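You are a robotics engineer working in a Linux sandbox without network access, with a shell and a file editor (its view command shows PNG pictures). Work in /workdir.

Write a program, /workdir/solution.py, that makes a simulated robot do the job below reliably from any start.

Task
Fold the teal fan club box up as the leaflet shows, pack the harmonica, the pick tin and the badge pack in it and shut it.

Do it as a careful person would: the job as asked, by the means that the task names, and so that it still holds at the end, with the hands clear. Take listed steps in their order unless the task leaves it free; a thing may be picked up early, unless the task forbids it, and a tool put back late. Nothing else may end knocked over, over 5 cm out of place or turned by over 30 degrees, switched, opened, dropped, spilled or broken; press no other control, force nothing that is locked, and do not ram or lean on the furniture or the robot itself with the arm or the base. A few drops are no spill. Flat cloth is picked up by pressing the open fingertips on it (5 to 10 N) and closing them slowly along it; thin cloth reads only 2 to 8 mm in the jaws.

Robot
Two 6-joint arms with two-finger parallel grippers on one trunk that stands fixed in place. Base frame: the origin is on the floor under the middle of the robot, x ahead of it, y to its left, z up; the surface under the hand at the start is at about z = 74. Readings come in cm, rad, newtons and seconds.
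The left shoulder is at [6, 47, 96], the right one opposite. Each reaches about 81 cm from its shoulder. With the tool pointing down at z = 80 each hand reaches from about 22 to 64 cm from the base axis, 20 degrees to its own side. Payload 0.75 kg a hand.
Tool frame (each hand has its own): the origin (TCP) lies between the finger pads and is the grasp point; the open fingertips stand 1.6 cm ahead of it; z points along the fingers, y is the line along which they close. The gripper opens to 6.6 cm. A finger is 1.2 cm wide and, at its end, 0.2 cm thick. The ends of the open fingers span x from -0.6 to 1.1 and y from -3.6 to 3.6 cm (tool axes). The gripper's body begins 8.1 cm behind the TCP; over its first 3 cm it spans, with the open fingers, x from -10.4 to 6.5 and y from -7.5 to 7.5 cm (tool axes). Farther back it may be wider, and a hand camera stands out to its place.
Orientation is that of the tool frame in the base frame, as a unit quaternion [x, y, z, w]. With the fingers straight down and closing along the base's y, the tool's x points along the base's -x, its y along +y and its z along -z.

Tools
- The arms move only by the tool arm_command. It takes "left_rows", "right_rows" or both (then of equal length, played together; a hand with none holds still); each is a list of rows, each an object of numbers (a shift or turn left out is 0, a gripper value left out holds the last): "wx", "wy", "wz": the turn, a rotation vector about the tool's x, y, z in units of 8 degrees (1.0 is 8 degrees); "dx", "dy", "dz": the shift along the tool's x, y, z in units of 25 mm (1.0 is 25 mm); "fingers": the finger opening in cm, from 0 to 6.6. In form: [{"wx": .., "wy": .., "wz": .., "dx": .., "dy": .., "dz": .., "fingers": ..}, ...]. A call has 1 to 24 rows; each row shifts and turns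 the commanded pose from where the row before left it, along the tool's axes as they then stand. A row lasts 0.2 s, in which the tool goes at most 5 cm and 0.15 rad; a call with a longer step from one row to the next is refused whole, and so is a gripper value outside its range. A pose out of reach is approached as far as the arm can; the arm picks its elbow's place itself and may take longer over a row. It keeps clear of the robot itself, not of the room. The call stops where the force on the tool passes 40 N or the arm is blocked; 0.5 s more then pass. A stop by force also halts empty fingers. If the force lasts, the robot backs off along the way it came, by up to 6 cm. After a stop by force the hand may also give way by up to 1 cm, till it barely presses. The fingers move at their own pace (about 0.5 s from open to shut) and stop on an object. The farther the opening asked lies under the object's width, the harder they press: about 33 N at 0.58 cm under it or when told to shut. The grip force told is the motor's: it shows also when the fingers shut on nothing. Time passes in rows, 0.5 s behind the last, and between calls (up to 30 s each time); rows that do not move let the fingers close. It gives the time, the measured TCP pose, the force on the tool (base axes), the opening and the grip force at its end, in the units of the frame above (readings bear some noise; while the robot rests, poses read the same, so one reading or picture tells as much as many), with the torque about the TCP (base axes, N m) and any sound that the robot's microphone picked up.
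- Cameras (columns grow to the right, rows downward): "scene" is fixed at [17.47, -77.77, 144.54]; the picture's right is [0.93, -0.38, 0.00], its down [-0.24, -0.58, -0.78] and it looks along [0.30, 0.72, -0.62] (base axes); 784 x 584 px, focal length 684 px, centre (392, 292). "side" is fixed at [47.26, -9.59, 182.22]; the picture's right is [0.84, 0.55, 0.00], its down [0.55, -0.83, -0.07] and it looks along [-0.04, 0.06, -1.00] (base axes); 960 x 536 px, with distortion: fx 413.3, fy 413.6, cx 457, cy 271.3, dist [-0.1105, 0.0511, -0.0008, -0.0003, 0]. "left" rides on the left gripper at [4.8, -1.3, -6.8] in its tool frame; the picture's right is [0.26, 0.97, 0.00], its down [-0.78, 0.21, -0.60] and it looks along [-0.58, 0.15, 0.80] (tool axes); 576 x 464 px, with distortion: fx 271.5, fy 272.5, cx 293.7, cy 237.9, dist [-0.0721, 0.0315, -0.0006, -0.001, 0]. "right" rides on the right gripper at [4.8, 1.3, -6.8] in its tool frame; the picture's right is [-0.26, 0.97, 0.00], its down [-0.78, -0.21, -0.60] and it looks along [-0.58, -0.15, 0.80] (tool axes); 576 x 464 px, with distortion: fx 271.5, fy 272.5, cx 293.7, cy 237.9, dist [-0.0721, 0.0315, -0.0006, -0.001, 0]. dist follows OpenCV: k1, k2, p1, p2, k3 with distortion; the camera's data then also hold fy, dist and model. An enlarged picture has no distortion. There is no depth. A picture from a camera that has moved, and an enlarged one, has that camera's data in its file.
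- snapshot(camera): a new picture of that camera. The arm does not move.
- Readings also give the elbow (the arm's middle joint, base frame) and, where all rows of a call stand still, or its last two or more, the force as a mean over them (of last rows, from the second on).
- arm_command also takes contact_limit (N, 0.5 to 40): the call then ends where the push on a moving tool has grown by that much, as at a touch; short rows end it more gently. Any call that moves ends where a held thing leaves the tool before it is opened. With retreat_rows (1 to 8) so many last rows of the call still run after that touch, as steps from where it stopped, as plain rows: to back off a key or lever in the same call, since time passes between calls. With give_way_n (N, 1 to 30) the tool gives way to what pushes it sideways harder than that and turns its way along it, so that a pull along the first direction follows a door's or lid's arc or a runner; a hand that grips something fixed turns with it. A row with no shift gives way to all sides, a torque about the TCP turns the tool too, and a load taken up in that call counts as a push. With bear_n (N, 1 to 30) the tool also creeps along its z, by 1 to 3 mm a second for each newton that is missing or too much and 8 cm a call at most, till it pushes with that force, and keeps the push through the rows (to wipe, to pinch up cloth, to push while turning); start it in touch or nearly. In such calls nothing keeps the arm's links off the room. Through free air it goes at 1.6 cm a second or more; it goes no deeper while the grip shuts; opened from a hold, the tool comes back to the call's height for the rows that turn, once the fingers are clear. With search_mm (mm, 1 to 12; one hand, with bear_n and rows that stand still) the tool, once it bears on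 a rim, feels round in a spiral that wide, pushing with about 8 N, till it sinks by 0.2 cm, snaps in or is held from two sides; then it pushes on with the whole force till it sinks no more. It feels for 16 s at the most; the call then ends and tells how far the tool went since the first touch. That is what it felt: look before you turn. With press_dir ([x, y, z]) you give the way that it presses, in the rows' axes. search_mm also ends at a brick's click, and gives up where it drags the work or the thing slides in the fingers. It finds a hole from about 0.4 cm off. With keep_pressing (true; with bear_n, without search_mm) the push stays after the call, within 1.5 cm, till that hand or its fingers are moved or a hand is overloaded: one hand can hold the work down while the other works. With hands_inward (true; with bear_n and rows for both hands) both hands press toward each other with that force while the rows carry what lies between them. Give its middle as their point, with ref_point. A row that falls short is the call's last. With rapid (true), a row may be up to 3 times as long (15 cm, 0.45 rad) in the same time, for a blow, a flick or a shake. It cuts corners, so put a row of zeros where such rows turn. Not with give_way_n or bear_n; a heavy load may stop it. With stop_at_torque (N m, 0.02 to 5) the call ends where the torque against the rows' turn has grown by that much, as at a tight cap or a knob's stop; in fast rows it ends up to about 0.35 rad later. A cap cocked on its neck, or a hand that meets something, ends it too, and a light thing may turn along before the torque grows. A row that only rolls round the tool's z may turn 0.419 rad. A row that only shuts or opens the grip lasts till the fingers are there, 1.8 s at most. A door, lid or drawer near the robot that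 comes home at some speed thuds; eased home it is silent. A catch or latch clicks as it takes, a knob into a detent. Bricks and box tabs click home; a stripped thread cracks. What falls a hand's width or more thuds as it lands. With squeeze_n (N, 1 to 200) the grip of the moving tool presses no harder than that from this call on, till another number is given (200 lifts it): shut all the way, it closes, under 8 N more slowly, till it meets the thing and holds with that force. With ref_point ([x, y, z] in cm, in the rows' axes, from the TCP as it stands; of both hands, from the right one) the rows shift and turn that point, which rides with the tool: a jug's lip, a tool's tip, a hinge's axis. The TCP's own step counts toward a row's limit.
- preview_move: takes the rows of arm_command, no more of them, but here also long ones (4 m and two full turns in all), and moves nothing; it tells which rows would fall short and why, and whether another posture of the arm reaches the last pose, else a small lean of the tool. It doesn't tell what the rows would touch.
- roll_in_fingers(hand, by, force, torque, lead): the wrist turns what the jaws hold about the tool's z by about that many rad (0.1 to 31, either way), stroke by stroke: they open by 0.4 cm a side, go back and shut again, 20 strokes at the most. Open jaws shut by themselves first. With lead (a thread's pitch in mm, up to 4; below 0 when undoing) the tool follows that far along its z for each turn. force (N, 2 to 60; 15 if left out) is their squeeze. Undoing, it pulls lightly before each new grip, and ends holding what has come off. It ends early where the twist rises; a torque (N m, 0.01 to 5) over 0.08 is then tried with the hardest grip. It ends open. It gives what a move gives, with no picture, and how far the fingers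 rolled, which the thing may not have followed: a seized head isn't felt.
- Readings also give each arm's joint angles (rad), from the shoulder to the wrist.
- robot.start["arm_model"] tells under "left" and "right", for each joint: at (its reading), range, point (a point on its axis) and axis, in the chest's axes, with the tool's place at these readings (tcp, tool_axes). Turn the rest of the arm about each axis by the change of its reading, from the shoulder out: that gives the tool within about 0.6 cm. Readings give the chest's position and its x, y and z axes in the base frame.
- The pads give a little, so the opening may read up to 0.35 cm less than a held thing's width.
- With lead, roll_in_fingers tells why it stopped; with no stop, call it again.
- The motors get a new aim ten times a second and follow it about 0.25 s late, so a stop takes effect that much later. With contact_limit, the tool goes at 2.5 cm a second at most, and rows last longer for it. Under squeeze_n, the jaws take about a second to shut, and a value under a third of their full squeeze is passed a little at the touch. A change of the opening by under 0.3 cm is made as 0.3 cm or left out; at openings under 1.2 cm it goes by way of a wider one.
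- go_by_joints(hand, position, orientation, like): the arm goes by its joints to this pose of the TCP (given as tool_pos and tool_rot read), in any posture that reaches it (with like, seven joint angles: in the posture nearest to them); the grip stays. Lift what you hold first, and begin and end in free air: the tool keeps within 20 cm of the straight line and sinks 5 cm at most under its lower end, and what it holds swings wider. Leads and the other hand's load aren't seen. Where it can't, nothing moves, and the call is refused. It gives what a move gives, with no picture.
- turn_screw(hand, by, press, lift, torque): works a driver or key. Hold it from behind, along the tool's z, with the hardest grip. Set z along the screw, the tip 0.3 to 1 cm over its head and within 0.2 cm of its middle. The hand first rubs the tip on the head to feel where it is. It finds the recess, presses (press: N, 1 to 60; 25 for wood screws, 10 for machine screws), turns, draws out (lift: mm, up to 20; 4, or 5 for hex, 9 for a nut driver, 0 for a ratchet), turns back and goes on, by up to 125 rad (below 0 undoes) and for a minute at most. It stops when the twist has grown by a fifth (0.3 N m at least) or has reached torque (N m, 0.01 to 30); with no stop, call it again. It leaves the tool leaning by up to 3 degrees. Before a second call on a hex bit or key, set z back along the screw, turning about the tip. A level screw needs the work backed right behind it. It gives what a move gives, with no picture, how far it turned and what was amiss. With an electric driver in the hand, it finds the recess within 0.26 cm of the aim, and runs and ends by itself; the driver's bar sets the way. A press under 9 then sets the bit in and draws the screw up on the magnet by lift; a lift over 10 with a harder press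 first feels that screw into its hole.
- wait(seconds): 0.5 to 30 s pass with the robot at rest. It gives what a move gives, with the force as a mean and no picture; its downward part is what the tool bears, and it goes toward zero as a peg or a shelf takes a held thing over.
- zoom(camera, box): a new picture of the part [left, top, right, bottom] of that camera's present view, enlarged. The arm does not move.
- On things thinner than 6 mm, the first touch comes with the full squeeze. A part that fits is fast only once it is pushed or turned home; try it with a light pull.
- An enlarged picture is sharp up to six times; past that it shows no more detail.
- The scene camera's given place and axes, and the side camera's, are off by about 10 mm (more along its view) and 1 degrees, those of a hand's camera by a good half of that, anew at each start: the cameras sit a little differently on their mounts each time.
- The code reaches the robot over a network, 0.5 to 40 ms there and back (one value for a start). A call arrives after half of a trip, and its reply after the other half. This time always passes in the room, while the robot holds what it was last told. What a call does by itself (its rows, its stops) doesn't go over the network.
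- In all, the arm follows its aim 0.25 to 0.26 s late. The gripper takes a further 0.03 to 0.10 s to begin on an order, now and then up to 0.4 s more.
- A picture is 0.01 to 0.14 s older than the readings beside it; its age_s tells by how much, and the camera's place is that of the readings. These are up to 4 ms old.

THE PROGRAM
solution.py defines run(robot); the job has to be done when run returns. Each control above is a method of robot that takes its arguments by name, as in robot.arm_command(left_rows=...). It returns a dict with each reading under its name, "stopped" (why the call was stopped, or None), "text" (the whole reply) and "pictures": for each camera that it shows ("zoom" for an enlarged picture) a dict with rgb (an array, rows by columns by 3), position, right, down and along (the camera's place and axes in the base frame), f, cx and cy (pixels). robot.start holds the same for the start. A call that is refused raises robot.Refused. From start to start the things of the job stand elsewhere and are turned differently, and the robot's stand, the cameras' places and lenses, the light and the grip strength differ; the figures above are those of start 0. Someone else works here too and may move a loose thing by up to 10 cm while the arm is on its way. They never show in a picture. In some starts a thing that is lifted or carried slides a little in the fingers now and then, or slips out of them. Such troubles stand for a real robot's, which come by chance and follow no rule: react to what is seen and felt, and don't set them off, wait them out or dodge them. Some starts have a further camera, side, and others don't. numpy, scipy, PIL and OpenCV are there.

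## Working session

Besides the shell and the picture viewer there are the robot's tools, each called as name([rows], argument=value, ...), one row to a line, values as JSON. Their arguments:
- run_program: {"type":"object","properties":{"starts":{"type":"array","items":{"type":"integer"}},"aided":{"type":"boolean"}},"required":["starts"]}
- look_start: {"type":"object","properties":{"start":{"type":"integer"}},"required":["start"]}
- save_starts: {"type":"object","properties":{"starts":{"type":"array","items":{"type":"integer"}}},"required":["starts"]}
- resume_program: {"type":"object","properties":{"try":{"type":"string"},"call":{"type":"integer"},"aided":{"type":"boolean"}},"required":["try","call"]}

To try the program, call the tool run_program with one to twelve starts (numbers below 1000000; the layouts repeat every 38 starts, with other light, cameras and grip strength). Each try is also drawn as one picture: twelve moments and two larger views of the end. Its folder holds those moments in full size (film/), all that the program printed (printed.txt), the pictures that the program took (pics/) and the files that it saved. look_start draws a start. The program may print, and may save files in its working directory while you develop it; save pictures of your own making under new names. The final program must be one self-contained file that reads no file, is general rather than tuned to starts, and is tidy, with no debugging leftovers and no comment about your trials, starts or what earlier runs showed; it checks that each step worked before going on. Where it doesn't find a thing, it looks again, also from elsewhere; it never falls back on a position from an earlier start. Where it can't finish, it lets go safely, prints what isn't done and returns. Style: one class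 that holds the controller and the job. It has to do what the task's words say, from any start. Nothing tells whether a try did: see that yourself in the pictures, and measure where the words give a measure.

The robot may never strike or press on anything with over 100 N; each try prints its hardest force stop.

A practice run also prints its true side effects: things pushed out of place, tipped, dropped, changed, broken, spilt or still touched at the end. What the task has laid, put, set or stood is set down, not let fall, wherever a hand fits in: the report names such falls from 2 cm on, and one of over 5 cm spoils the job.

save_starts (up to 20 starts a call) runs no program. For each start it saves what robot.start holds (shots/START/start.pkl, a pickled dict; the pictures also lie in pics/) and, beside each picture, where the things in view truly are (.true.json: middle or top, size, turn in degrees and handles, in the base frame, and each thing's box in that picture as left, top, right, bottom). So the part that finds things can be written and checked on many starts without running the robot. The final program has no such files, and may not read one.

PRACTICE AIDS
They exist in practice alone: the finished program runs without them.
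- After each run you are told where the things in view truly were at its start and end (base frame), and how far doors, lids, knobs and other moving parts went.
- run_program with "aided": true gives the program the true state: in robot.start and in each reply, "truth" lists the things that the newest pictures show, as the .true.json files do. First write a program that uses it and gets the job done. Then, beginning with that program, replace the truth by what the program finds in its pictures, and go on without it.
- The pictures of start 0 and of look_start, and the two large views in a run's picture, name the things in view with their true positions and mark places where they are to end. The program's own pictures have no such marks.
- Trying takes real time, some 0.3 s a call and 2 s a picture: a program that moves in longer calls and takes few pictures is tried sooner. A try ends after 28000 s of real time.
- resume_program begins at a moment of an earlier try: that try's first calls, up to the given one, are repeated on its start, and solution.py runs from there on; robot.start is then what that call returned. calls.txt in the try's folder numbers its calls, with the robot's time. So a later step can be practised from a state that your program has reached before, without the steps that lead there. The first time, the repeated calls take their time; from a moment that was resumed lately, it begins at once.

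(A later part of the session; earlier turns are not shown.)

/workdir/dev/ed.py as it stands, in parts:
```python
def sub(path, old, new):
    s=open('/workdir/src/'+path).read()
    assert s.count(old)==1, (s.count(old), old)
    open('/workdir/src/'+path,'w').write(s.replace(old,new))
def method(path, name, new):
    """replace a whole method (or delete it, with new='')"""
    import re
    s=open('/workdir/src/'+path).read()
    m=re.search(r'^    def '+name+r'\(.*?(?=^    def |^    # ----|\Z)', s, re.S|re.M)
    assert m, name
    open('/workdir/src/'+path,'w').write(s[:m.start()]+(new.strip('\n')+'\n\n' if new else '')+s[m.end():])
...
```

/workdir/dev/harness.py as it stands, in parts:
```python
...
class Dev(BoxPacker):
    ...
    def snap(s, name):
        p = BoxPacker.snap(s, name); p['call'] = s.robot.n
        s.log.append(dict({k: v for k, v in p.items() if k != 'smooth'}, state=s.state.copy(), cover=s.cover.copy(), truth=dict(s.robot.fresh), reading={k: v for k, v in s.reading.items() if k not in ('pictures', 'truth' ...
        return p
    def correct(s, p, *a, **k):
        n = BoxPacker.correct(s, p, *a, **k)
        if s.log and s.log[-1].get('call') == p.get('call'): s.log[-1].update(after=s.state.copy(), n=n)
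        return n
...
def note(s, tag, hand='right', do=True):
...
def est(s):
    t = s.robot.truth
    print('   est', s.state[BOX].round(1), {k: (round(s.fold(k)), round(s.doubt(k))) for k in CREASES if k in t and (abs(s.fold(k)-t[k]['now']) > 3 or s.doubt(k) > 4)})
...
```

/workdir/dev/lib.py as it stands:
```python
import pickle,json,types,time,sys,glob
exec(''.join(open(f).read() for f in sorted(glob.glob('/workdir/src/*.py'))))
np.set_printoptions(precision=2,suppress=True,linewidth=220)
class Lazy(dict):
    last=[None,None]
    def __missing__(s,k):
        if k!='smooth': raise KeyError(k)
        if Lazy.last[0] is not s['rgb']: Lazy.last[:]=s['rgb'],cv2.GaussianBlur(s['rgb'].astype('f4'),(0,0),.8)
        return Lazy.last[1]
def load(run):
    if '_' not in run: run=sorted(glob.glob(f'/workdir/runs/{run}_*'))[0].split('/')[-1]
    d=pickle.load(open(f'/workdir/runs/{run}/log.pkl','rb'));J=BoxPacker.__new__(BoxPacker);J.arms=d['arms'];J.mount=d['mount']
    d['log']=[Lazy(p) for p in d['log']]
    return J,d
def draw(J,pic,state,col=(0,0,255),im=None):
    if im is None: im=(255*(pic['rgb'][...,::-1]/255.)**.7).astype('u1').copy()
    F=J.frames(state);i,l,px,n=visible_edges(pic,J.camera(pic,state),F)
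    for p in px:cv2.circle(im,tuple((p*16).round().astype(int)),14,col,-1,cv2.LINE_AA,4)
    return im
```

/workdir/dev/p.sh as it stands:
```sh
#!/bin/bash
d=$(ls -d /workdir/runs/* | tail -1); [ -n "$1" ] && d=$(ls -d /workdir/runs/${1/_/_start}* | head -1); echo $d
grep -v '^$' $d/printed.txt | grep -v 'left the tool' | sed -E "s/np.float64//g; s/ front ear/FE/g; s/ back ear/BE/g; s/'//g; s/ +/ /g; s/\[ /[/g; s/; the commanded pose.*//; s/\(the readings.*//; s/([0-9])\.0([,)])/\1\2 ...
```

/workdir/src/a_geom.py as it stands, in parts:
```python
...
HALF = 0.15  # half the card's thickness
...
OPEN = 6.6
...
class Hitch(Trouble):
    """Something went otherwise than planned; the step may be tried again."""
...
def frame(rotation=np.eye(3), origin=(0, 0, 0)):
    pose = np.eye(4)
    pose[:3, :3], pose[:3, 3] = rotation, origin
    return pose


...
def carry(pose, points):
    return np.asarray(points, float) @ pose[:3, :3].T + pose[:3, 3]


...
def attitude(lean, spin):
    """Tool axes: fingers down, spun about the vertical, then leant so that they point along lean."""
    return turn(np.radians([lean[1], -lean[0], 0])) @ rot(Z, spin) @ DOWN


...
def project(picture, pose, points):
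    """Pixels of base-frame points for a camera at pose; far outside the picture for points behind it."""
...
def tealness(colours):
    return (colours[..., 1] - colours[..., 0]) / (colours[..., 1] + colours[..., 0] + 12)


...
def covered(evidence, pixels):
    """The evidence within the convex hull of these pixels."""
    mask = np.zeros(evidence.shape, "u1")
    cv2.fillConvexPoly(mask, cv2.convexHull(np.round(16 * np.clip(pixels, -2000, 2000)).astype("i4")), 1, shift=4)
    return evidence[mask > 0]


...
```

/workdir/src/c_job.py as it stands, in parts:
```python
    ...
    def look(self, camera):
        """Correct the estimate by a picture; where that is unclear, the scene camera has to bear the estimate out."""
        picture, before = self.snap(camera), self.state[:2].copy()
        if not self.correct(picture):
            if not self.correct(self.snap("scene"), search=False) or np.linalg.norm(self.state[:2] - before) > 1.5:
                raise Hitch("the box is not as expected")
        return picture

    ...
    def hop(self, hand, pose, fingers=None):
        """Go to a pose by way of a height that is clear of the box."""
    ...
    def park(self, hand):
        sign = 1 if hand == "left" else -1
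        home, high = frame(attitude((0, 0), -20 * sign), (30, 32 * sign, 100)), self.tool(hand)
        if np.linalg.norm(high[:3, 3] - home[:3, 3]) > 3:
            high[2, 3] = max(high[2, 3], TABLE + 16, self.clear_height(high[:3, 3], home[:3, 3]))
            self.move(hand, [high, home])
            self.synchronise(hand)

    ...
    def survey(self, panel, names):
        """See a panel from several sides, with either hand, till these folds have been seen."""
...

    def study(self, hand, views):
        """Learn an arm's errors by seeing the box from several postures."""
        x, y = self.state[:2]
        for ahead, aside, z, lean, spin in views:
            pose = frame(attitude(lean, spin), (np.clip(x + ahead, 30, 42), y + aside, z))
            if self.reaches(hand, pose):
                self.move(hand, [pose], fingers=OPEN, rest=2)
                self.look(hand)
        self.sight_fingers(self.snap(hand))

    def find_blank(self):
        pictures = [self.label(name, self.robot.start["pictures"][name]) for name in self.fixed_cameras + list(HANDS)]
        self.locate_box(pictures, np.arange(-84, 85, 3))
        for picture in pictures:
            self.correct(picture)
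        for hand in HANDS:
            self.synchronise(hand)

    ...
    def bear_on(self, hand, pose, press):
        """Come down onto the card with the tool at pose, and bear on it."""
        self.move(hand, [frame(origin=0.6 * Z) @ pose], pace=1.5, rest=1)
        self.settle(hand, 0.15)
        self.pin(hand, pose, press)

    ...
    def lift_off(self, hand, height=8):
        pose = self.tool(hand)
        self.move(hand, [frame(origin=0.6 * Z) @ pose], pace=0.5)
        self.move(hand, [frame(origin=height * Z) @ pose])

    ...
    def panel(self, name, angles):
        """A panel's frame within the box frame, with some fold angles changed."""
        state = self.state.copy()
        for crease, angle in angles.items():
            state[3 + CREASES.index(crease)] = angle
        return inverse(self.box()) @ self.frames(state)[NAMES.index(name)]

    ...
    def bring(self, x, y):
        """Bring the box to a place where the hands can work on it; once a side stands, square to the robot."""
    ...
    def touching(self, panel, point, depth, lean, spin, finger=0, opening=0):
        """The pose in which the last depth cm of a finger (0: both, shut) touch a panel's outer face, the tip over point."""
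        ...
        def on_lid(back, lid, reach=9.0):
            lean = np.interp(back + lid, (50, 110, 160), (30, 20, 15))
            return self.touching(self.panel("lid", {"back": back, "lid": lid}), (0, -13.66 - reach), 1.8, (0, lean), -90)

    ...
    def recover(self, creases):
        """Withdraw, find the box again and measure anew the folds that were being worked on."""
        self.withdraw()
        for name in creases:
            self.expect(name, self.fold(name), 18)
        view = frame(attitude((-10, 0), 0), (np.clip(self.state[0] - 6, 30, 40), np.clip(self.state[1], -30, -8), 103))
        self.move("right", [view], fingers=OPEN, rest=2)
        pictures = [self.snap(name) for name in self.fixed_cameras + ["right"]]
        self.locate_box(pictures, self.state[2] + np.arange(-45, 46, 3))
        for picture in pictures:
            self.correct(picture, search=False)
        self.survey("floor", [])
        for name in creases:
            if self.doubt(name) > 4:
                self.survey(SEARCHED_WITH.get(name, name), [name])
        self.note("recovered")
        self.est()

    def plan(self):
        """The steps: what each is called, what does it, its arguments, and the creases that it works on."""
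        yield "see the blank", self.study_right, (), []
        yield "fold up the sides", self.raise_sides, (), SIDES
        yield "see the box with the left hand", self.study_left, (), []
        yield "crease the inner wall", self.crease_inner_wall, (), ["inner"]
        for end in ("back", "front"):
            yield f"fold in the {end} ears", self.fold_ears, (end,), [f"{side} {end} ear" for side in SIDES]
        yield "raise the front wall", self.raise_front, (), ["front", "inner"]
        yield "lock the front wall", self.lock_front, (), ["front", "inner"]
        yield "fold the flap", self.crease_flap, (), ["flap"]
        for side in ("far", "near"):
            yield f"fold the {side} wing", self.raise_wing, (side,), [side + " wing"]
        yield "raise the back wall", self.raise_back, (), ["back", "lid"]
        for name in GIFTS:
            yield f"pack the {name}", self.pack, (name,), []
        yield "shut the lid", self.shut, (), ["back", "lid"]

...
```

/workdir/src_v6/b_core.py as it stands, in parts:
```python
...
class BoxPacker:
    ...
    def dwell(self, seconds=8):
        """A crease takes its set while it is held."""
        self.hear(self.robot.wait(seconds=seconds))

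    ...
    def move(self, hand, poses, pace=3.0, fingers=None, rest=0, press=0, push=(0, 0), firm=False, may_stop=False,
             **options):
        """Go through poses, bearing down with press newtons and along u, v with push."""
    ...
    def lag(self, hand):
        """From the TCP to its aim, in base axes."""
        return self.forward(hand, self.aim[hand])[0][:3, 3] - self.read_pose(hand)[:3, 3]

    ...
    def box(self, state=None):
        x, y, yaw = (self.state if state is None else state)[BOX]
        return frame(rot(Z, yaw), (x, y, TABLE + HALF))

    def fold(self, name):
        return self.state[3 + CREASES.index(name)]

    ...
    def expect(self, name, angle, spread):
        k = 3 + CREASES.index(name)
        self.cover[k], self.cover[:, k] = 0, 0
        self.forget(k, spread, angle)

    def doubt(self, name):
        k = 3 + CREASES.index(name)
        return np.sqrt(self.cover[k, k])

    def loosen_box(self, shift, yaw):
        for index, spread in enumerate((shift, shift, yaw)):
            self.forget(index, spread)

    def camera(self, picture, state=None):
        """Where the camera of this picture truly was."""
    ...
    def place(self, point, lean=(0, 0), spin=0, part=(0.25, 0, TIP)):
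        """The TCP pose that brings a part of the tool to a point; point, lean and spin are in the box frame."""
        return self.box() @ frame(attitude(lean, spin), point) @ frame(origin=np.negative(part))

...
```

```bash
cd /workdir && python3 - <<'E'
import sys;sys.path.insert(0,'/workdir/dev')
from lib import *
import glob,re
for r in sorted(glob.glob('runs/069_*')):
    J,d=load(r.split('/')[-1])
    L=[p for p in d['log'] if p.get('truth') and 'top' in p['truth']]
    out=[];last=None
    for p in L:
        t=tuple(round(p['truth'][k]['now']) if k in p['truth'] else -1 for k in ('front','top','inner'))
        if t[1]>70 and t[1]!=last: out.append(f"{p['call']}:{t[0]}/{t[1]}/{t[2]}");last=t[1]
    print(r[5:],' '.join(out))
E
ls dev; cat dev/build.py; cat dev/harness.py 2>/dev/null | head -120
```

```text
069_start0 496:90/81/100 502:90/94/86 513:-1/95/-1 528:90/93/86 750:89/90/89
069_start1 501:90/82/98 507:90/94/86 518:-1/95/-1 532:90/93/86 768:89/89/90
069_start10 456:90/94/87 467:-1/95/-1 483:90/93/86 681:89/91/89 690:-1/90/-1
069_start13 487:90/78/103 493:90/94/87 504:-1/95/-1 514:89/93/86 761:89/88/91
069_start16 483:90/80/100 489:90/94/86 500:-1/93/-1 727:89/89/90
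069_start17 470:90/82/98 476:90/94/86 487:-1/95/-1 499:89/93/86 853:89/92/87
069_start18 457:90/80/100 463:90/94/86 474:-1/95/-1 484:90/93/86 797:89/90/89
069_start19 445:90/87/93 450:90/94/86 461:-1/95/-1 471:90/93/86 784:-1/92/-1 1414:90/83/96
069_start3 455:90/81/99 461:90/94/86 472:-1/95/-1 485:90/93/86 726:89/90/90 869:89/87/92 881:-1/86/93 925:89/85/94 980:90/84/95 1034:90/83/96 1091:90/82/97
069_start4 450:90/80/100 456:90/94/86 467:-1/95/-1 483:90/93/86 783:89/90/89 919:90/88/91 931:-1/87/92 987:89/86/93 1043:89/85/94 1093:89/84/95
069_start6 453:90/81/99 459:90/94/86 470:-1/95/-1 480:89/93/86 707:89/89/90
069_start9 492:90/76/105 498:90/94/86 509:-1/95/-1 520:90/93/86 814:89/92/87
agree.py
base0.py
build.py
cal.py
cal1.py
cal2.py
cal3.py
clear.py
crimps.py
e1.py
e10.py
e11.py
e12.py
e13.py
e14.py
e15.py
e16.py
e17.py
e18.py
e19.py
e2.py
e20.py
e21.py
e22.py
e23.py
e24.py
e3.py
e4.py
e5.py
e6.py
e7.py
e8.py
e9.py
ed.py
fing.py
full.py
harness.py
kp.py
layouts.py
leads.py
lib.py
mock.py
mont.py
mont_items.py
moves.py
mv.py
p.sh
pr.sh
qual.py
rej.py
replay.py
retrack.py
show.py
srch.py
st.sh
sum.sh
t_col.py
t_find.py
t_gift.py
t_gift2.py
t_held.py
t_pack.py
vis.py
import sys,glob,base64,zlib,pickle,re
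# build.py exp.py [RUN_START:step ...]  |  build.py final
src=''.join(open(f).read() for f in sorted(glob.glob('/workdir/src/*.py'))).rstrip()+'\n'
if sys.argv[1]!='final':
    cks=[]
    for a in sys.argv[2:]:
        r,k=a.split(':');r=r.replace('_','_start');d=pickle.load(open(f'/workdir/runs/{r}/ck_{"s"*k.isdigit()}{k}.pkl','rb'))
        d.setdefault('step',int(k)-1 if k.isdigit() else 7);cks.append(d);print(r,'call',d['n0'])
    saved=base64.b64encode(zlib.compress(pickle.dumps(cks))).decode() if cks else None
    src+=open('/workdir/dev/harness.py').read()+f'SAVED={saved!r}\n'+open(sys.argv[1]).read()
else:
    src=re.sub(r'^ *self\.(note|est|checkpoint)\(.*\n','',src,flags=re.M)+'\n\ndef run(robot):\n    BoxPacker(robot).run()\n'
compile(src,'s','exec');open('/workdir/solution.py','w').write(src)

import pickle, base64, zlib, traceback, time
np.set_printoptions(precision=2, suppress=True, linewidth=220)
SHORT = {'right side':'near','left side':'far','right front ear':'near front ear','left front ear':'far front ear','right back ear':'near back ear','left back ear':'far back ear','front wall':'front','wall top':'top','inner wall':'inner','back wall':'back','lid':'lid','lid flap':'flap','right lid wing':'near wing','left lid wing':'far wing'}
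class Proxy:
    def __init__(s, robot, n0=0):
        s.r, s.start, s.Refused, s.n, s.truth, s.fresh = robot, robot.start, robot.Refused, n0, {}, {}
        s.take(robot.start)
    def take(s, r):
        if 'truth' in r:
            s.fresh = {}
            for o in r['truth']:
                n = o['name'].replace('teal fan club box', '').strip() or 'box'
                s.truth[SHORT.get(n, n)] = s.fresh[SHORT.get(n, n)] = o
    def __getattr__(s, name):
        def f(**k):
            s.n += 1
            r = getattr(s.r, name)(**k); s.take(r)
            if r.get('stopped'): print('   STOPPED call', s.n, r['stopped'])
            for l in r['text'].split('\n'):
                if any(w in l.lower() for w in ('sound', 'click', 'thud', 'hear', 'short', 'crack')): print('   NOTE call', s.n, l[:200])
            return r
        return f
class Dev(BoxPacker):
    def __init__(s, robot, saved=None):
        s.log, s.moves = [], []
        if saved:
            s.__dict__.update(min(pickle.loads(zlib.decompress(base64.b64decode(saved))), key=lambda d: abs(d['reading']['time']-robot.start['time'])+np.abs(np.subtract(d['reading']['right_tool_pos'], robot.start['right_tool_pos'])).sum()*(not globals().get('MOCK')))); s.robot = Proxy(robot, s.n0)
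            s.__dict__.setdefault('holding', dict.fromkeys(HANDS)); s.__dict__.setdefault('shown', 0)
            if 'slack' not in s.__dict__: s.slack={h:np.zeros(6) for h in HANDS}; s.learnt={h:np.zeros((2,6)) for h in HANDS}
        else:
            BoxPacker.__init__(s, Proxy(robot))
    def checkpoint(s, name):
        s.n0 = s.robot.n
        d = {k: v for k, v in s.__dict__.items() if k not in ('robot', 'log', 'moves')}
        d['reading'] = {k: v for k, v in s.reading.items() if k not in ('pictures', 'truth')}
        pickle.dump(d, open(f'ck_{name}.pkl', 'wb')); print('== checkpoint', name, 'call', s.n0, 't', s.reading['time'])
    def play(s, rows, **o):
        ok = BoxPacker.play(s, rows, **o)
        for h in rows: s.moves.append((s.robot.n, h, s.aim[h].copy(), s.slack[h].copy(), s.read_joints(h), s.read_pose(h), s.command[h].copy(), s.reading[h+'_ft_force']+s.reading[h+'_ft_torque']))
        return ok
    def snap(s, name):
        p = BoxPacker.snap(s, name); p['call'] = s.robot.n
        s.log.append(dict({k: v for k, v in p.items() if k != 'smooth'}, state=s.state.copy(), cover=s.cover.copy(), truth=dict(s.robot.fresh), reading={k: v for k, v in s.reading.items() if k not in ('pictures', 'truth', 'text')}))
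        return p
    def correct(s, p, *a, **k):
        n = BoxPacker.correct(s, p, *a, **k)
        if s.log and s.log[-1].get('call') == p.get('call'): s.log[-1].update(after=s.state.copy(), n=n)
        return n
    def tr(s, tag=''):
        t = s.robot.fresh; b = t.get('box')
        print('  ', tag, 'call', s.robot.n, 'true', b and (b['centre'], wrap(b['yaw']+180), b['tilt']), {k: round(t[k]['now']) for k in CREASES if k in t and abs(t[k]['now']) >= .5}, 'est', s.state[BOX])
    def cheat(s):
        for k in CREASES:
            if k in s.robot.fresh: s.state[3+CREASES.index(k)] = s.robot.fresh[k]['now']
    def say(s, hand, tag='', point=(0, 0, TIP)):
        T = s.tool(hand); A = s.forward(hand, s.aim[hand]+s.joint_errors(hand))[0]; I = inverse(s.box())
        print('  ', tag, hand, 'aim', carry(I@A, point), 'is', carry(I@T, point), 'F', np.array(s.reading[hand+'_ft_force'])@s.box()[:3,:3], 'w', s.reading[hand+'_grip_width'], s.reading[hand+'_grasp_force'])
    def peek(s, tag, hand='right', part=(0.25, 0, TIP), cam='scene'):
        s.snap(cam); t = s.robot.fresh; b = t.get('box'); T = s.tool(hand); A = s.forward(hand, s.aim[hand]+s.joint_errors(hand))[0]; I = inverse(s.box())
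        print(' ', tag, s.robot.n, b and (*b['centre'], wrap(b['yaw']+180), b['tilt']), {k: round(t[k]['now'],1) for k in CREASES if k in t and abs(t[k]['now']) >= .7}, 'aim', carry(I@A, part), 'is', carry(I@T, part), 'F', (np.array(s.reading[hand+'_ft_force'])@s.box()[:3,:3]).round(0), 'w', s.reading[hand+'_grip_width'], s.reading[hand+'_grasp_force'])
    def dump(s):
        pickle.dump(dict(log=s.log, moves=s.moves, arms=s.arms, mount=s.mount), open('log.pkl', 'wb'))
def run(robot):
    j = Dev(robot, SAVED)
    try: experiment(j)
    except Trouble: print('Not done'); j.withdraw()
    except Exception: print(traceback.format_exc())
    j.dump(); print('\n' * 3000)
def note(s, tag, hand='right', do=True):
    fresh = s.log and s.log[-1]['call'] == s.robot.n
    if not do or not (fresh or getattr(s, 'step', 0) in VERBOSE or tag in ('hitch', 'end', 'locked', 'seated', 'shut')): return
    if s.robot.truth:
        if not fresh: s.snap(getattr(s, 'notecam', 'scene'))
        t = s.robot.fresh; b = t.get('box')
    else: t = {}; b = None
    A = s.forward(hand, s.aim[hand]+s.joint_errors(hand))[0]; I = inverse(s.box())
    print(' ', tag, s.robot.n, b and (*b['centre'], wrap(b['yaw']+180), b['tilt']), changed(s, t), 'aim', carry(I@A, (.25,0,TIP)), 'is', s.tip(hand), 'F', (np.array(s.reading[hand+'_ft_force'])@s.box()[:3,:3]).round(0), 'w', s.width(hand), s.squeeze(hand))
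def changed(s, t):
    last = s.__dict__.setdefault('last', {}); out = {}
    for k in CREASES:
        if k in t and abs(t[k]['now']-last.get(k, 0)) >= 1.5: out[k] = last[k] = round(t[k]['now'], 1)
    for k in GIFTS:
        if k in t and np.abs(np.subtract(t[k]['centre'], last.get(k, 0))).max() > .25: last[k] = t[k]['centre']; out[k] = (*t[k]['centre'], t[k]['yaw'], t[k]['tilt'])
    return out
Dev.note = note
def est(s):
    t = s.robot.truth
    print('   est', s.state[BOX].round(1), {k: (round(s.fold(k)), round(s.doubt(k))) for k in CREASES if k in t and (abs(s.fold(k)-t[k]['now']) > 3 or s.doubt(k) > 4)})
Dev.est = est
VERBOSE = ()
def steps(j, a=None, b=99):
    if a is None: a = getattr(j, 'step', -1) + 1
    P = list(j.plan())
    if a == 0: j.find_blank()
    for k in range(a, min(b, len(P))):
        print('##', k, P[k][0]); j.step = k; j.attempt(*P[k]); j.checkpoint(f's{k+1}')
    if b >= len(P): j.withdraw(); j.note('end'); print('FINAL', {k: round(j.robot.truth[k]['now']) for k in CREASES if k in j.robot.truth})
```

```bash
cd /workdir && cp -r src src_v7 && cat dev/ed.py && python3 - <<'E'
exec(open('/workdir/dev/ed.py').read())
method(J,'shut','''    def on_lid(self, back, lid, reach=9.0):
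        """The pose in which the right fingertips hold the lid at these angles, so far from its crease."""
        lean = np.interp(back + lid, (50, 110, 160), (30, 20, 15))
        return self.touching(self.panel("lid", {"back": back, "lid": lid}), (0, -13.66 - reach), 1.8, (0, lean), -90)

    def in_front(self, v, w):
        """The pose in which the left hand reaches a point from in front of the box."""
        return self.place((0, v, w), (0, -42), 0)

    def swing_lid(self):
        """Swing the lid over with the right hand, while the left bears on the front wall till the wings enter."""
        self.hop("left", self.in_front(12, 10), OPEN)
        self.look("left")
        self.move("left", [self.in_front(11, 7), self.in_front(8.3, 6.5)], 1.5, 0)
        self.bear_on("left", self.in_front(8.3, 5.3), 16)
        self.note("ridge", "left")
        back, lid = self.fold("back"), self.fold("lid")
        self.hop("right", frame(origin=-2.5 * self.box()[:3, 1] + 2 * Z * (back + lid > 90)) @ self.on_lid(back, lid, 14.3), OPEN)
        for *angles, reach in ((0, 0, 14.3), (50, 20, 14.3), (65, 25, 14.3), (80, 28, 14), (88, 31, 11), (90, 40, 9)):
            self.move("right", [self.on_lid(*np.maximum(angles, (back, min(lid, 60))), reach)], 1.2, rest=1)
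        self.note("lid 40")
        self.move("left", [self.in_front(v, w) for v, w in ((8.6, 6), (10.5, 5.6), (9.2, 3))], 1.0)
        self.move("right", [self.on_lid(90, angle) for angle in np.linspace(np.clip(lid, 47, 62), 67, 4)], 0.6, rest=1)
        self.note("lid 67")

    def tuck_flap(self):
        """Catch the flap's edge on the back of the left fingers, push it round, and lower it behind the front wall."""
        def under_edge(flap, depth):
            v, w = carry(self.panel("flap", {"back": 90, "lid": 67, "flap": flap}), (0, -33.95, -HALF))[1:]
            return v + 0.25 - 0.32 * depth, w - depth

        way = [under_edge(*pair) for pair in np.linspace((min(self.fold("flap"), 60) - 3, 1.3), (111, 0.3), 5)]
        self.move("left", [self.in_front(*point) for point in [(12.5, 4), (12.5, way[0][1])] + way], 0.8, rest=1)
        self.note("tucked", "left")
        self.move("right", [self.on_lid(90, angle) for angle in (72, 76, 80)], 0.4, rest=1)
        self.note("lid 80")
        self.move("left", [self.in_front(12, 7)], 1.0)
        self.move("right", [self.on_lid(90, 81)], 0.4, rest=1)
        self.note("lid 81")
        if self.lag("right")[2] < -0.7:
            self.expect("back", 80, 10)
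            self.expect("lid", 48, 10)
            raise Hitch("the flap did not get behind the front wall")

    def is_shut(self):
        """From high above, see that no card stands out round the box and that its lid lies level."""
        def teal_within(margin):
            corners = list(itertools.product((-8.3 - margin, 8.3 + margin), (-8.8 - margin, 8.8 + margin), (0, 5.3)))
            return covered(teal, project(picture, self.camera(picture), carry(self.box(), corners))).sum()

        for name in ("back", "flap", "near wing", "far wing"):
            self.expect(name, 90, 1)
        self.expect("lid", 89, 4)
        self.loosen_box(0.8, 2)
        picture = self.overlook()
        teal = tealness(picture["smooth"]) > 0.12
        fits = self.correct(picture)
        self.note(f"shut? {fits} lid {self.fold('lid'):.1f} {self.doubt('lid'):.1f} out {teal_within(5) / max(1, teal_within(1)):.3f}")
        return fits and self.fold("lid") > 84 and teal_within(5) < 1.03 * teal_within(1)

    def shut(self):
        if self.fold("back") + self.fold("lid") < 70:
            self.bring(35, -10)
        for name in ("back", "lid"):
            self.expect(name, self.fold(name), 6)
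        self.survey("lid", ["back", "lid"])
        self.note("lid seen")
        self.est()
        if self.fold("back") + self.fold("lid") < 162:
            self.swing_lid()
            self.tuck_flap()
        else:
            self.hop("right", frame(origin=3 * Z) @ self.on_lid(90, 80), OPEN)
        for press in (0, 4, 8):
            self.move("right", [self.on_lid(90, 90)], 0.5, rest=1, press=press, push=(0, 2))
            self.note(f"press {press}")
            if self.lag("right")[2] > -0.45:
                break
        self.dwell()
        self.lift_off("right", 20)
        self.park("left")
        self.note("shut")
        if not self.is_shut():
            for name, angle in (("back", 72), ("lid", 60), ("flap", 40)):
                self.expect(name, angle, 15)
            raise Hitch("the lid does not stay shut")
''')
sub(J,'''        view = frame(attitude((-10, 0), 0), (np.clip(self.state[0] - 6, 30, 40), np.clip(self.state[1], -30, -8), 103))
        self.move("right", [view], fingers=OPEN, rest=2)
        pictures = [self.snap(name) for name in self.fixed_cameras + ["right"]]
''','''        pictures = [self.overlook()] + [self.snap(name) for name in self.fixed_cameras]
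''')
sub(J,'''        for picture in pictures:
            self.correct(picture, search=False)
''','''        for picture in pictures[::-1]:
            self.correct(picture, search=False)
''')
sub(J,'''    def study(self, hand, views):''','''    def overlook(self):
        """A picture of the right camera from high above the box."""
        view = frame(attitude((-10, 0), 0), (np.clip(self.state[0] - 6, 30, 40), np.clip(self.state[1], -30, -8), 103))
        self.move("right", [view], fingers=OPEN, rest=2)
        return self.snap("right")

    def study(self, hand, views):''')
sub(J,'''self.shut, (), ["back", "lid"]''','''self.shut, (), ["back", "lid", "flap"]''')
E
W=200 dev/p.sh 070_40 | sed -n '/## 9/,/## 10/p' | head -70; W=200 dev/p.sh 070_41 | sed -n '/## 12/,/## 13/p'; W=200 dev/p.sh 070_56 | sed -n '/## 8/,/## 9/p'
```

```text
def sub(path, old, new):
    s=open('/workdir/src/'+path).read()
    assert s.count(old)==1, (s.count(old), old)
    open('/workdir/src/'+path,'w').write(s.replace(old,new))
def method(path, name, new):
    """replace a whole method (or delete it, with new='')"""
    import re
    s=open('/workdir/src/'+path).read()
    m=re.search(r'^    def '+name+r'\(.*?(?=^    def |^    # ----|\Z)', s, re.S|re.M)
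    assert m, name
    open('/workdir/src/'+path,'w').write(s[:m.start()]+(new.strip('\n')+'\n\n' if new else '')+s[m.end():])
J='c_job.py';C='b_core.py';G='a_geom.py'
## 9 fold the far wing
 seen far wing 646 None aim [0.83 -21.51 11 ] is [0.88 -21.4 11.13] F [6 3 -2.] w 6.6 0.1
 est [40.5 -11 0 ]
 seen far wing 666 None aim [0.83 -21.5 11 ] is [0.93 -21.55 11.09] F [6 3 -1.] w 6.6 0.0
 est [40.6 -10.9 -0.5]
 seen far wing 686 None aim [0.83 -21.5 11 ] is [1.17 -21.48 11.07] F [6 3 -2.] w 6.6 0.1
 est [40.7 -10.8 -0.8]
 seen far wing 709 None aim [0.82 -21.5 11 ] is [0.82 -21.36 11.13] F [6 3 -2.] w 6.6 0.1
 est [40.7 -10.7 -1.3]
 seen far wing 731 None aim [0.83 -21.49 11 ] is [0.9 -21.48 11.1 ] F [5 3 -2.] w 6.6 0.1
 est [40.8 -10.7 -1.4]
 seen far wing 751 None aim [3.84 -21.5 11 ] is [3.88 -21.44 10.83] F [7 3 -1.] w 6.6 0.0
 est [40.9 -10.6 -1.9]
 seen far wing 771 None aim [0.82 -21.51 11 ] is [0.88 -21.38 11.1 ] F [6 3 -1.] w 6.58 0.0
 est [41 -10.5 -2.2]
 seen far wing 793 None aim [0.83 -21.5 11 ] is [1.08 -21.46 10.91] F [6 3 -1.] w 6.6 0.1
 est [41.2 -10.3 -2.7]
 seen far wing 813 None aim [0.83 -21.5 11 ] is [0.85 -21.43 11.05] F [6 4 -1.] w 6.55 0.0
 est [41.2 -10.2 -3.2]
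 seen far wing 835 None aim [0.82 -21.52 11 ] is [0.93 -21.51 11.09] F [6 3 -2.] w 6.6 0.1
 est [41.2 -10.2 -3.7]
fold the far wing: the far wing panel could not be raised
 hitch 835 None aim [0.82 -21.52 11 ] is [0.93 -21.51 11.09] F [6 3 -2.] w 6.6 0.1
 recovered 847 None aim [-0 -2.01 11.6 ] is [-0.17 -1.92 11.6 ] F [0 2 2.] w 6.6 0.0
 est [41.4 -9.9 -3.8]
 STOPPED call 859 stopped in row 8 (right hand): the force on the tool passed its limit at 40 N 
 seen far wing 871 None aim [0.82 -21.5 11 ] is [0.85 -21.31 11.04] F [5 4 -2.] w 6.6 0.1
 est [41.4 -10 -4.2]
 seen far wing 893 None aim [0.83 -21.5 11 ] is [1.05 -21.42 11.02] F [6 3 -2.] w 6.55 0.0
 est [41.6 -9.8 -4.4]
 seen far wing 913 None aim [0.83 -21.49 11 ] is [0.91 -21.26 10.94] F [6 3 -1.] w 6.6 0.1
 est [41.7 -9.7 -5.1]
 seen far wing 933 None aim [0.82 -21.51 11 ] is [0.78 -21.43 11.2 ] F [6 5 -2.] w 6.6 0.0
 est [42.2 -9.6 -5.2]
 seen far wing 955 None aim [0.83 -21.5 11 ] is [0.8 -21.41 11.09] F [6 4 -2.] w 6.6 0.0
 est [42.4 -9.5 -5.3]
 seen far wing 975 None aim [0.82 -21.51 11 ] is [0.92 -21.67 11.07] F [5 4 -2.] w 6.6 0.1
 est [42.4 -9.4 -5.9]
 seen far wing 995 None aim [0.83 -21.51 11 ] is [0.79 -21.2 11.2 ] F [5 5 -2.] w 6.58 0.0
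 est [42.5 -9.3 -6.4]
 seen far wing 1031 None aim [2.04 -21.76 11 ] is [2.02 -21.77 10.88] F [5 3 -3.] w 6.6 0.2
 est [43.8 -9.2 -4.9]
 seen far wing 1057 None aim [3.99 -21.52 11 ] is [4.1 -21.53 11.13] F [8 3 -2.] w 6.55 0.2
 est [43.5 -9.2 -4.8]
== checkpoint s10 call 1057 t 1814.9
## 10 fold the near wing
## 12 pack the harmonica
 harmonica at [39.21 10.13 73.78 104.72] 776 None aim [4.54 20.06 9.3 ] is [4.54 20.08 9.25] F [1 -1 3.] w 6.6 0.0
 harmonica at [39.23 10.12 73.9 104.72] 778 None aim [4.01 20.11 5.8 ] is [4.12 20.2 5.71] F [1 -0 2.] w 6.6 0.0
 harmonica at [39.27 10.05 73.72 104.72] 782 None aim [4.04 20.1 4 ] is [4 20.06 4.02] F [0 -1 -5.] w 6.6 0.0
 felt 75.63 786 None aim [4.08 20.03 1.1 ] is [4.37 19.86 1.59] F [0 -1 2.] w 3.91 0.0
pack the harmonica: the fingers did not get down beside the harmonica
 hitch 786 None aim [-5.51 -22.08 24.44] is [-5.47 -22.08 24.48] F [-0 1 1.] w 6.6 0.1
 recovered 798 None aim [0.06 -2.03 11.6 ] is [0.11 -2.07 11.53] F [1 2 2.] w 6.6 0.1
 est [35.4 -10 0.1]
 harmonica at [39.3 10.22 73.72 104.56] 806 None aim [4.5 20.13 9.3 ] is [4.52 20.18 9.24] F [1 -2 3.] w 6.6 0.0
 harmonica at [39.25 10.11 73.84 105.28] 808 None aim [3.97 20.2 5.8 ] is [4.08 20.1 5.65] F [1 -1 2.] w 6.6 0.0
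 harmonica at [39.16 10.02 73.72 105.28] 814 None aim [3.91 20.09 4 ] is [3.9 20.2 3.97] F [-2 2 1.] w 6.6 0.1
 felt 74.93 819 None aim [3.82 20 0.4 ] is [3.81 20.03 0.88] F [-4 5 14.] w 3.94 0.8
 gripped 821 None aim [3.82 20 1.33] is [3.76 20.08 1.4 ] F [3 -3 -0.] w 2.62 22.6
 over -0.06 832 None aim [-0.56 -4.71 7.33] is [-0.53 -4.68 7.19] F [6 -13 -4.] w 2.62 22.6
 down 833 None aim [-0.56 -4.71 1.18] is [-0.33 -4.76 1.51] F [-4 10 7.] w 2.62 23.3
 harmonica lies at [35.18 -14.85 73.8 177.9 ] 838 None aim [-2.01 1.46 14 ] is [-2.12 1.51 13.65] F [-4 8 -1.] w 6.6 0.1
== checkpoint s13 call 838 t 1422.6
## 13 pack the pick tin
## 8 fold the flap
fold the flap: the box is not as expected
 hitch 536 None aim [0.28 -30.78 10 ] is [0.21 -30.88 9.74] F [2 1 1.] w 6.6 0.0
 recovered 550 None aim [-0.03 -32.65 11.6 ] is [0.12 -32.76 11.74] F [5 -0 -2.] w 6.6 0.1
 est [40.9 -13.9 -0.4]
== checkpoint s9 call 564 t 999.7
## 9 fold the far wing
```

```bash
cd /workdir && sed -n 644,668p runs/070_start40/calls.txt | cut -c1-220; for r in $(ls runs | grep -E '^06[6-9]|^070'); do n=$(sed -n '/## 9/,/## 10/p' runs/$r/printed.txt | grep -c 'seen far wing'); m=$(sed -n '/## 10/,/## 11/p' runs/$r/printed.txt | grep -c 'seen near wing'); f=$(sed -n '/## 8/,/## 9/p' runs/$r/printed.txt | grep -c 'seen flap'); s=$(sed -n '/## 1 /,/## 2 /p' runs/$r/printed.txt | grep -c 'seen '); i=$(sed -n '/## 3 /,/## 4 /p' runs/$r/printed.txt | grep -c 'seen '); echo -n "$r far $n near $m flap $f sides $s inner $i; "; done; echo; grep -l 'closed' runs/06[5-9]*/printed.txt | head -30
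```

```text
644 1141.5 s snapshot
645 1143.3 s arm_command
646 1143.3 s snapshot
647 1145.7 s arm_command
648 1145.7 s snapshot
649 1147.8 s arm_command
650 1148.9 s arm_command
651 1155.6 s arm_command
652 1156.5 s arm_command
653 1157.4 s arm_command
654 1159.7 s arm_command
655 1160.9 s arm_command
656 1162.0 s arm_command
657 1164.2 s arm_command
658 1165.1 s arm_command
659 1166.2 s arm_command
660 1166.9 s go_by_joints
661 1170.7 s arm_command
662 1170.7 s snapshot
663 1174.6 s arm_command
664 1174.6 s snapshot
665 1176.3 s arm_command
666 1176.4 s snapshot
667 1178.8 s arm_command
668 1178.8 s snapshot
066_start10 far 0 near 0 flap 0 sides 0 inner 0; 067_start0 far 0 near 0 flap 0 sides 7 inner 2; 067_start1 far 0 near 0 flap 0 sides 6 inner 2; 067_start11 far 3 near 2 flap 1 sides 5 inner 6; 067_start12 far 4 near 5 flap 1 sides 5 inner 3; 067_start13 far 0 near 0 flap 0 sides 4 inner 4; 067_start14 far 0 near 0 flap 0 sides 5 inner 2; 067_start15 far 0 near 0 flap 0 sides 5 inner 2; 067_start16 far 0 near 0 flap 0 sides 4 inner 3; 067_start2 far 3 near 2 flap 1 sides 4 inner 3; 067_start5 far 3 near 2 flap 1 sides 4 inner 2; 067_start7 far 0 near 0 flap 0 sides 5 inner 2; 067_start8 far 3 near 2 flap 1 sides 6 inner 2; 068_start2 far 0 near 0 flap 0 sides 0 inner 0; 069_start0 far 3 near 2 flap 1 sides 6 inner 1; 069_start1 far 3 near 2 flap 1 sides 7 inner 1; 069_start10 far 2 near 2 flap 1 sides 4 inner 2; 069_start13 far 4 near 2 flap 1 sides 6 inner 1; 069_start16 far 3 near 2 flap 1 sides 7 inner 1; 069_start17 far 3 near 2 flap 1 sides 4 inner 2; 069_start18 far 5 near 2 flap 1 sides 5 inner 1; 069_start19 far 3 near 24 flap 1 sides 4 inner 3; 069_start3 far 4 near 2 flap 1 sides 4 inner 1; 069_start4 far 4 near 4 flap 1 sides 4 inner 1; 069_start6 far 3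 near 2 flap 1 sides 4 inner 2; 069_start9 far 5 near 3 flap 1 sides 6 inner 1; 070_start40 far 19 near 2 flap 1 sides 8 inner 3; 070_start41 far 3 near 2 flap 1 sides 5 inner 3; 070_start42 far 2 near 2 flap 1 sides 5 inner 1; 070_start43 far 2 near 2 flap 1 sides 5 inner 2; 070_start45 far 3 near 2 flap 1 sides 5 inner 4; 070_start46 far 2 near 4 flap 1 sides 4 inner 1; 070_start49 far 2 near 2 flap 1 sides 5 inner 1; 070_start50 far 2 near 2 flap 1 sides 4 inner 2; 070_start52 far 2 near 3 flap 1 sides 4 inner 3; 070_start53 far 4 near 2 flap 1 sides 4 inner 3; 070_start56 far 4 near 3 flap 0 sides 5 inner 3; 070_start57 far 2 near 2 flap 1 sides 6 inner 2; 
```

```bash
cd /workdir && W=170 dev/p.sh 069_19 | sed -n '/## 10/,/## 11/p' | grep -v ' est ' | cut -c1-120 | head -40; cat dev/mv.py; python3 dev/show.py 070_40 648d 662d 668d 069_19 700d; 
```

```text
## 10 fold the near wing
 seen near wing 651 (39.2,-10.1,1,0) {near wing: 65.1} aim [-2.41 -21.93 11 ] is [-2.35 -21.93 10.89] F [-4 -2 -0.] w 6.
 seen near wing 672 (40.1,-9.6,4,0) aim [-5.66 -21.69 11 ] is [-5.66 -21.69 10.93] F [-4 -2 -0.] w 6.6 0.0
 seen near wing 693 (41.3,-9.2,5,0) {near wing: 60.8} aim [-5.69 -21.65 11 ] is [-5.74 -21.61 10.91] F [-5 -2 0.] w 6.6 
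 seen near wing 728 (42.4,-10.2,3,0) {near wing: 57.1} aim [-5.71 -21.65 11 ] is [-5.6 -21.7 10.92] F [-6 -1 -0.] w 6.6 
 seen near wing 751 (44,-9.7,4,0) {near wing: 52.7} aim [-6.07 -21.87 11 ] is [-6.05 -22.01 10.85] F [-5 -1 0.] w 6.6 0.
 seen near wing 784 (42.7,-10.5,2,0) {top: 92.5,near wing: 55.8} aim [-5.91 -21.65 11 ] is [-5.88 -21.63 10.87] F [-4 -2
fold the near wing: the near wing panel does not stay upright
 hitch 784 (42.7,-10.5,2,0) aim [-5.91 -21.65 11 ] is [-5.88 -21.63 10.87] F [-4 -2 -0.] w 6.6 0.1
 recovered 796 (42.7,-10.5,2,0) aim [0.03 -1.9 11.6 ] is [0.01 -1.88 11.59] F [1 0 3.] w 6.6 0.1
 seen near wing 831 (42.4,-10.4,3,0) {near wing: 57.7} aim [-5.94 -21.66 11 ] is [-5.96 -21.74 10.86] F [-4 -2 -0.] w 6.
 seen near wing 852 (44,-9.9,5,0) {near wing: 51.4} aim [-6.33 -21.76 11 ] is [-6.38 -21.76 10.86] F [-5 -2 1.] w 6.6 0.
 seen near wing 885 (42.6,-10.3,2,0) {near wing: 55.2} aim [-6.06 -21.69 11 ] is [-6.08 -21.74 10.97] F [-5 -2 1.] w 6.6
 seen near wing 920 (42.6,-10.2,2,0) {near wing: 52.5} aim [-5.96 -21.72 11 ] is [-5.89 -21.71 10.95] F [-4 -2 0.] w 6.6
 seen near wing 954 (42.3,-10.4,2,0) {near wing: 58.6} aim [-5.69 -21.63 11 ] is [-5.67 -21.74 10.95] F [-6 -2 0.] w 6.5
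fold the near wing: the near wing panel does not stay upright
 hitch 954 (42.3,-10.4,2,0) aim [-5.69 -21.63 11 ] is [-5.67 -21.74 10.95] F [-6 -2 0.] w 6.58 0.1
 recovered 966 (42.3,-10.4,2,0) aim [0.03 -1.91 11.6 ] is [-0.04 -1.9 11.53] F [-0 1 2.] w 6.58 0.0
 seen near wing 990 (43.8,-9.9,4,0) {near wing: 52.7} aim [-5.95 -21.76 11 ] is [-5.89 -21.82 10.88] F [-5 -3 -1.] w 6.5
 seen near wing 1025 (42.5,-10.1,3,0) {near wing: 54.6} aim [-6.17 -21.67 11 ] is [-6.14 -21.66 10.93] F [-5 -2 0.] w 6.
 seen near wing 1060 (42.6,-10.2,3,0) aim [-6.01 -21.71 11 ] is [-5.92 -21.71 11 ] F [-4 -1 1.] w 6.58 0.1
 seen near wing 1094 (42.5,-10.5,2,0) aim [-5.91 -21.68 11 ] is [-5.9 -21.67 10.97] F [-5 -2 -1.] w 6.6 0.2
 STOPPED call 1102 stopped in row 2 (right hand): the force on the tool passed its limit at 40 N 
 seen near wing 1115 (43.8,-9.9,5,0) {near wing: 52.9} aim [-6.37 -21.78 11 ] is [-6.33 -21.86 10.95] F [-5 -2 -0.] w 6.
fold the near wing: the near wing panel does not stay upright
 hitch 1115 (43.8,-9.9,5,0) aim [-6.37 -21.78 11 ] is [-6.33 -21.86 10.95] F [-5 -2 -0.] w 6.6 0.0
 recovered 1127 (43.8,-9.9,5,0) aim [0.15 -1.96 11.61] is [0.24 -1.88 11.53] F [1 1 3.] w 6.6 0.0
 seen near wing 1160 (42.4,-10.4,3,0) {near wing: 56.4} aim [-5.85 -21.69 11 ] is [-5.86 -21.71 10.91] F [-4 -1 -0.] w 6
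 seen near wing 1181 (43.7,-9.9,5,0) {near wing: 53.8} aim [-5.77 -21.7 11 ] is [-5.73 -21.7 10.91] F [-5 -2 -1.] w 6.6 
 seen near wing 1216 (42.5,-10.2,3,0) aim [-6.06 -21.69 11 ] is [-6.06 -21.75 10.92] F [-5 -2 -0.] w 6.58 0.0
 seen near wing 1256 (42.7,-10.1,3,0) {near wing: 50.8} aim [-11.81 -21.48 10 ] is [-11.65 -21.48 10.03] F [4 2 -2.] w 6
 seen near wing 1283 (40.4,-10.1,2,0) {near: 90,near wing: 67.6} aim [-3.41 -21.71 11 ] is [-3.38 -21.8 11.05] F [-4 -3 
 STOPPED call 1300 stopped in row 2 (right hand): the force on the tool passed its limit at 40 N 
 seen near wing 1306 (42.3,-9.8,4,0) aim [-6.41 -21.57 11 ] is [-6.43 -21.6 11.03] F [-4 -2 0.] w 6.55 0.0
fold the near wing: the near wing panel does not stay upright
 hitch 1306 (42.3,-9.8,4,0) aim [-6.41 -21.57 11 ] is [-6.43 -21.6 11.03] F [-4 -2 0.] w 6.55 0.0
 recovered 1318 (42.3,-9.8,4,0) aim [0.12 -1.95 11.61] is [0.19 -2.02 11.48] F [1 -1 2.] w 6.55 0.0
 seen near wing 1342 (43.7,-9.6,4,0) {near wing: 80,farBE: 79.2} aim [-5.24 -21.56 11 ] is [-5.27 -21.59 10.96] F [-5 -1
 STOPPED call 1373 stopped in row 2 (right hand): the force on the tool passed its limit at 40 N 
 seen near wing 1379 (42.2,-10.6,-1,0) {near wing: 95.3} aim [-4.39 -21.46 11 ] is [-4.37 -21.46 11.02] F [-5 -2 1.] w 6
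import sys;sys.path.insert(0,'/workdir/dev')
from lib import *
# mv.py RUN first last [hand]: aims and places of the fingertips in the box frame
J,d=load(sys.argv[1]);a,b=map(int,sys.argv[2:4])
for n,h,aim,sl,q,T,C,F in d['moves']:
    if a<=n<=b and h in (sys.argv[4:] or HANDS):
        p=([p for p in d['log'] if p['call']<=n] or d['log'][:1])[-1];J.state=p.get('after',p['state']);I=inverse(J.box())
        A=I@J.forward(h,aim+J.joint_errors(h))[0];R=I@J.forward(h,q+J.joint_errors(h))[0]
        print(n,h[0],'aim',carry(A,(.25,0,TIP)),'is',carry(R,(.25,0,TIP)),'F',np.round(F[:3]),'dq',np.degrees(aim-q).round(1))
```

```bash
cd /workdir && python3 dev/mv.py 070_40 647 659; echo; python3 dev/mv.py 070_40 667 679; echo; python3 dev/mv.py 070_40 996 1024; for s in 42 43; do grep -n 'checkpoint s9' runs/070_start$s/printed.txt; done
```

```text
56:== checkpoint s9 call 533 t 981.9
57:== checkpoint s9 call 578 t 1005.0Traceback (most recent call last):
  File "/workdir/dev/mv.py", line 4, in <module>
    J,d=load(sys.argv[1]);a,b=map(int,sys.argv[2:4])
        ~~~~^^^^^^^^^^^^^
  File "/workdir/dev/lib.py", line 12, in load
    d=pickle.load(open(f'/workdir/runs/{run}/log.pkl','rb'));J=BoxPacker.__new__(BoxPacker);J.arms=d['arms'];J.mount=d['mount']
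                  ~~~~^^^^^^^^^^^^^^^^^^^^^^^^^^^^^^^^^^^^^
FileNotFoundError: [Errno 2] No such file or directory: '/workdir/runs/070_40/log.pkl'
Traceback (most recent call last):
  File "/workdir/dev/mv.py", line 4, in <module>
    J,d=load(sys.argv[1]);a,b=map(int,sys.argv[2:4])
        ~~~~^^^^^^^^^^^^^
  File "/workdir/dev/lib.py", line 12, in load
    d=pickle.load(open(f'/workdir/runs/{run}/log.pkl','rb'));J=BoxPacker.__new__(BoxPacker);J.arms=d['arms'];J.mount=d['mount']
                  ~~~~^^^^^^^^^^^^^^^^^^^^^^^^^^^^^^^^^^^^^
FileNotFoundError: [Errno 2] No such file or directory: '/workdir/runs/070_40/log.pkl'
Traceback (most recent call last):
  File "/workdir/dev/mv.py", line 4, in <module>
    J,d=load(sys.argv[1]);a,b=map(int,sys.argv[2:4])
        ~~~~^^^^^^^^^^^^^
  File "/workdir/dev/lib.py", line 12, in load
    d=pickle.load(open(f'/workdir/runs/{run}/log.pkl','rb'));J=BoxPacker.__new__(BoxPacker);J.arms=d['arms'];J.mount=d['mount']
                  ~~~~^^^^^^^^^^^^^^^^^^^^^^^^^^^^^^^^^^^^^
FileNotFoundError: [Errno 2] No such file or directory: '/workdir/runs/070_40/log.pkl'
```

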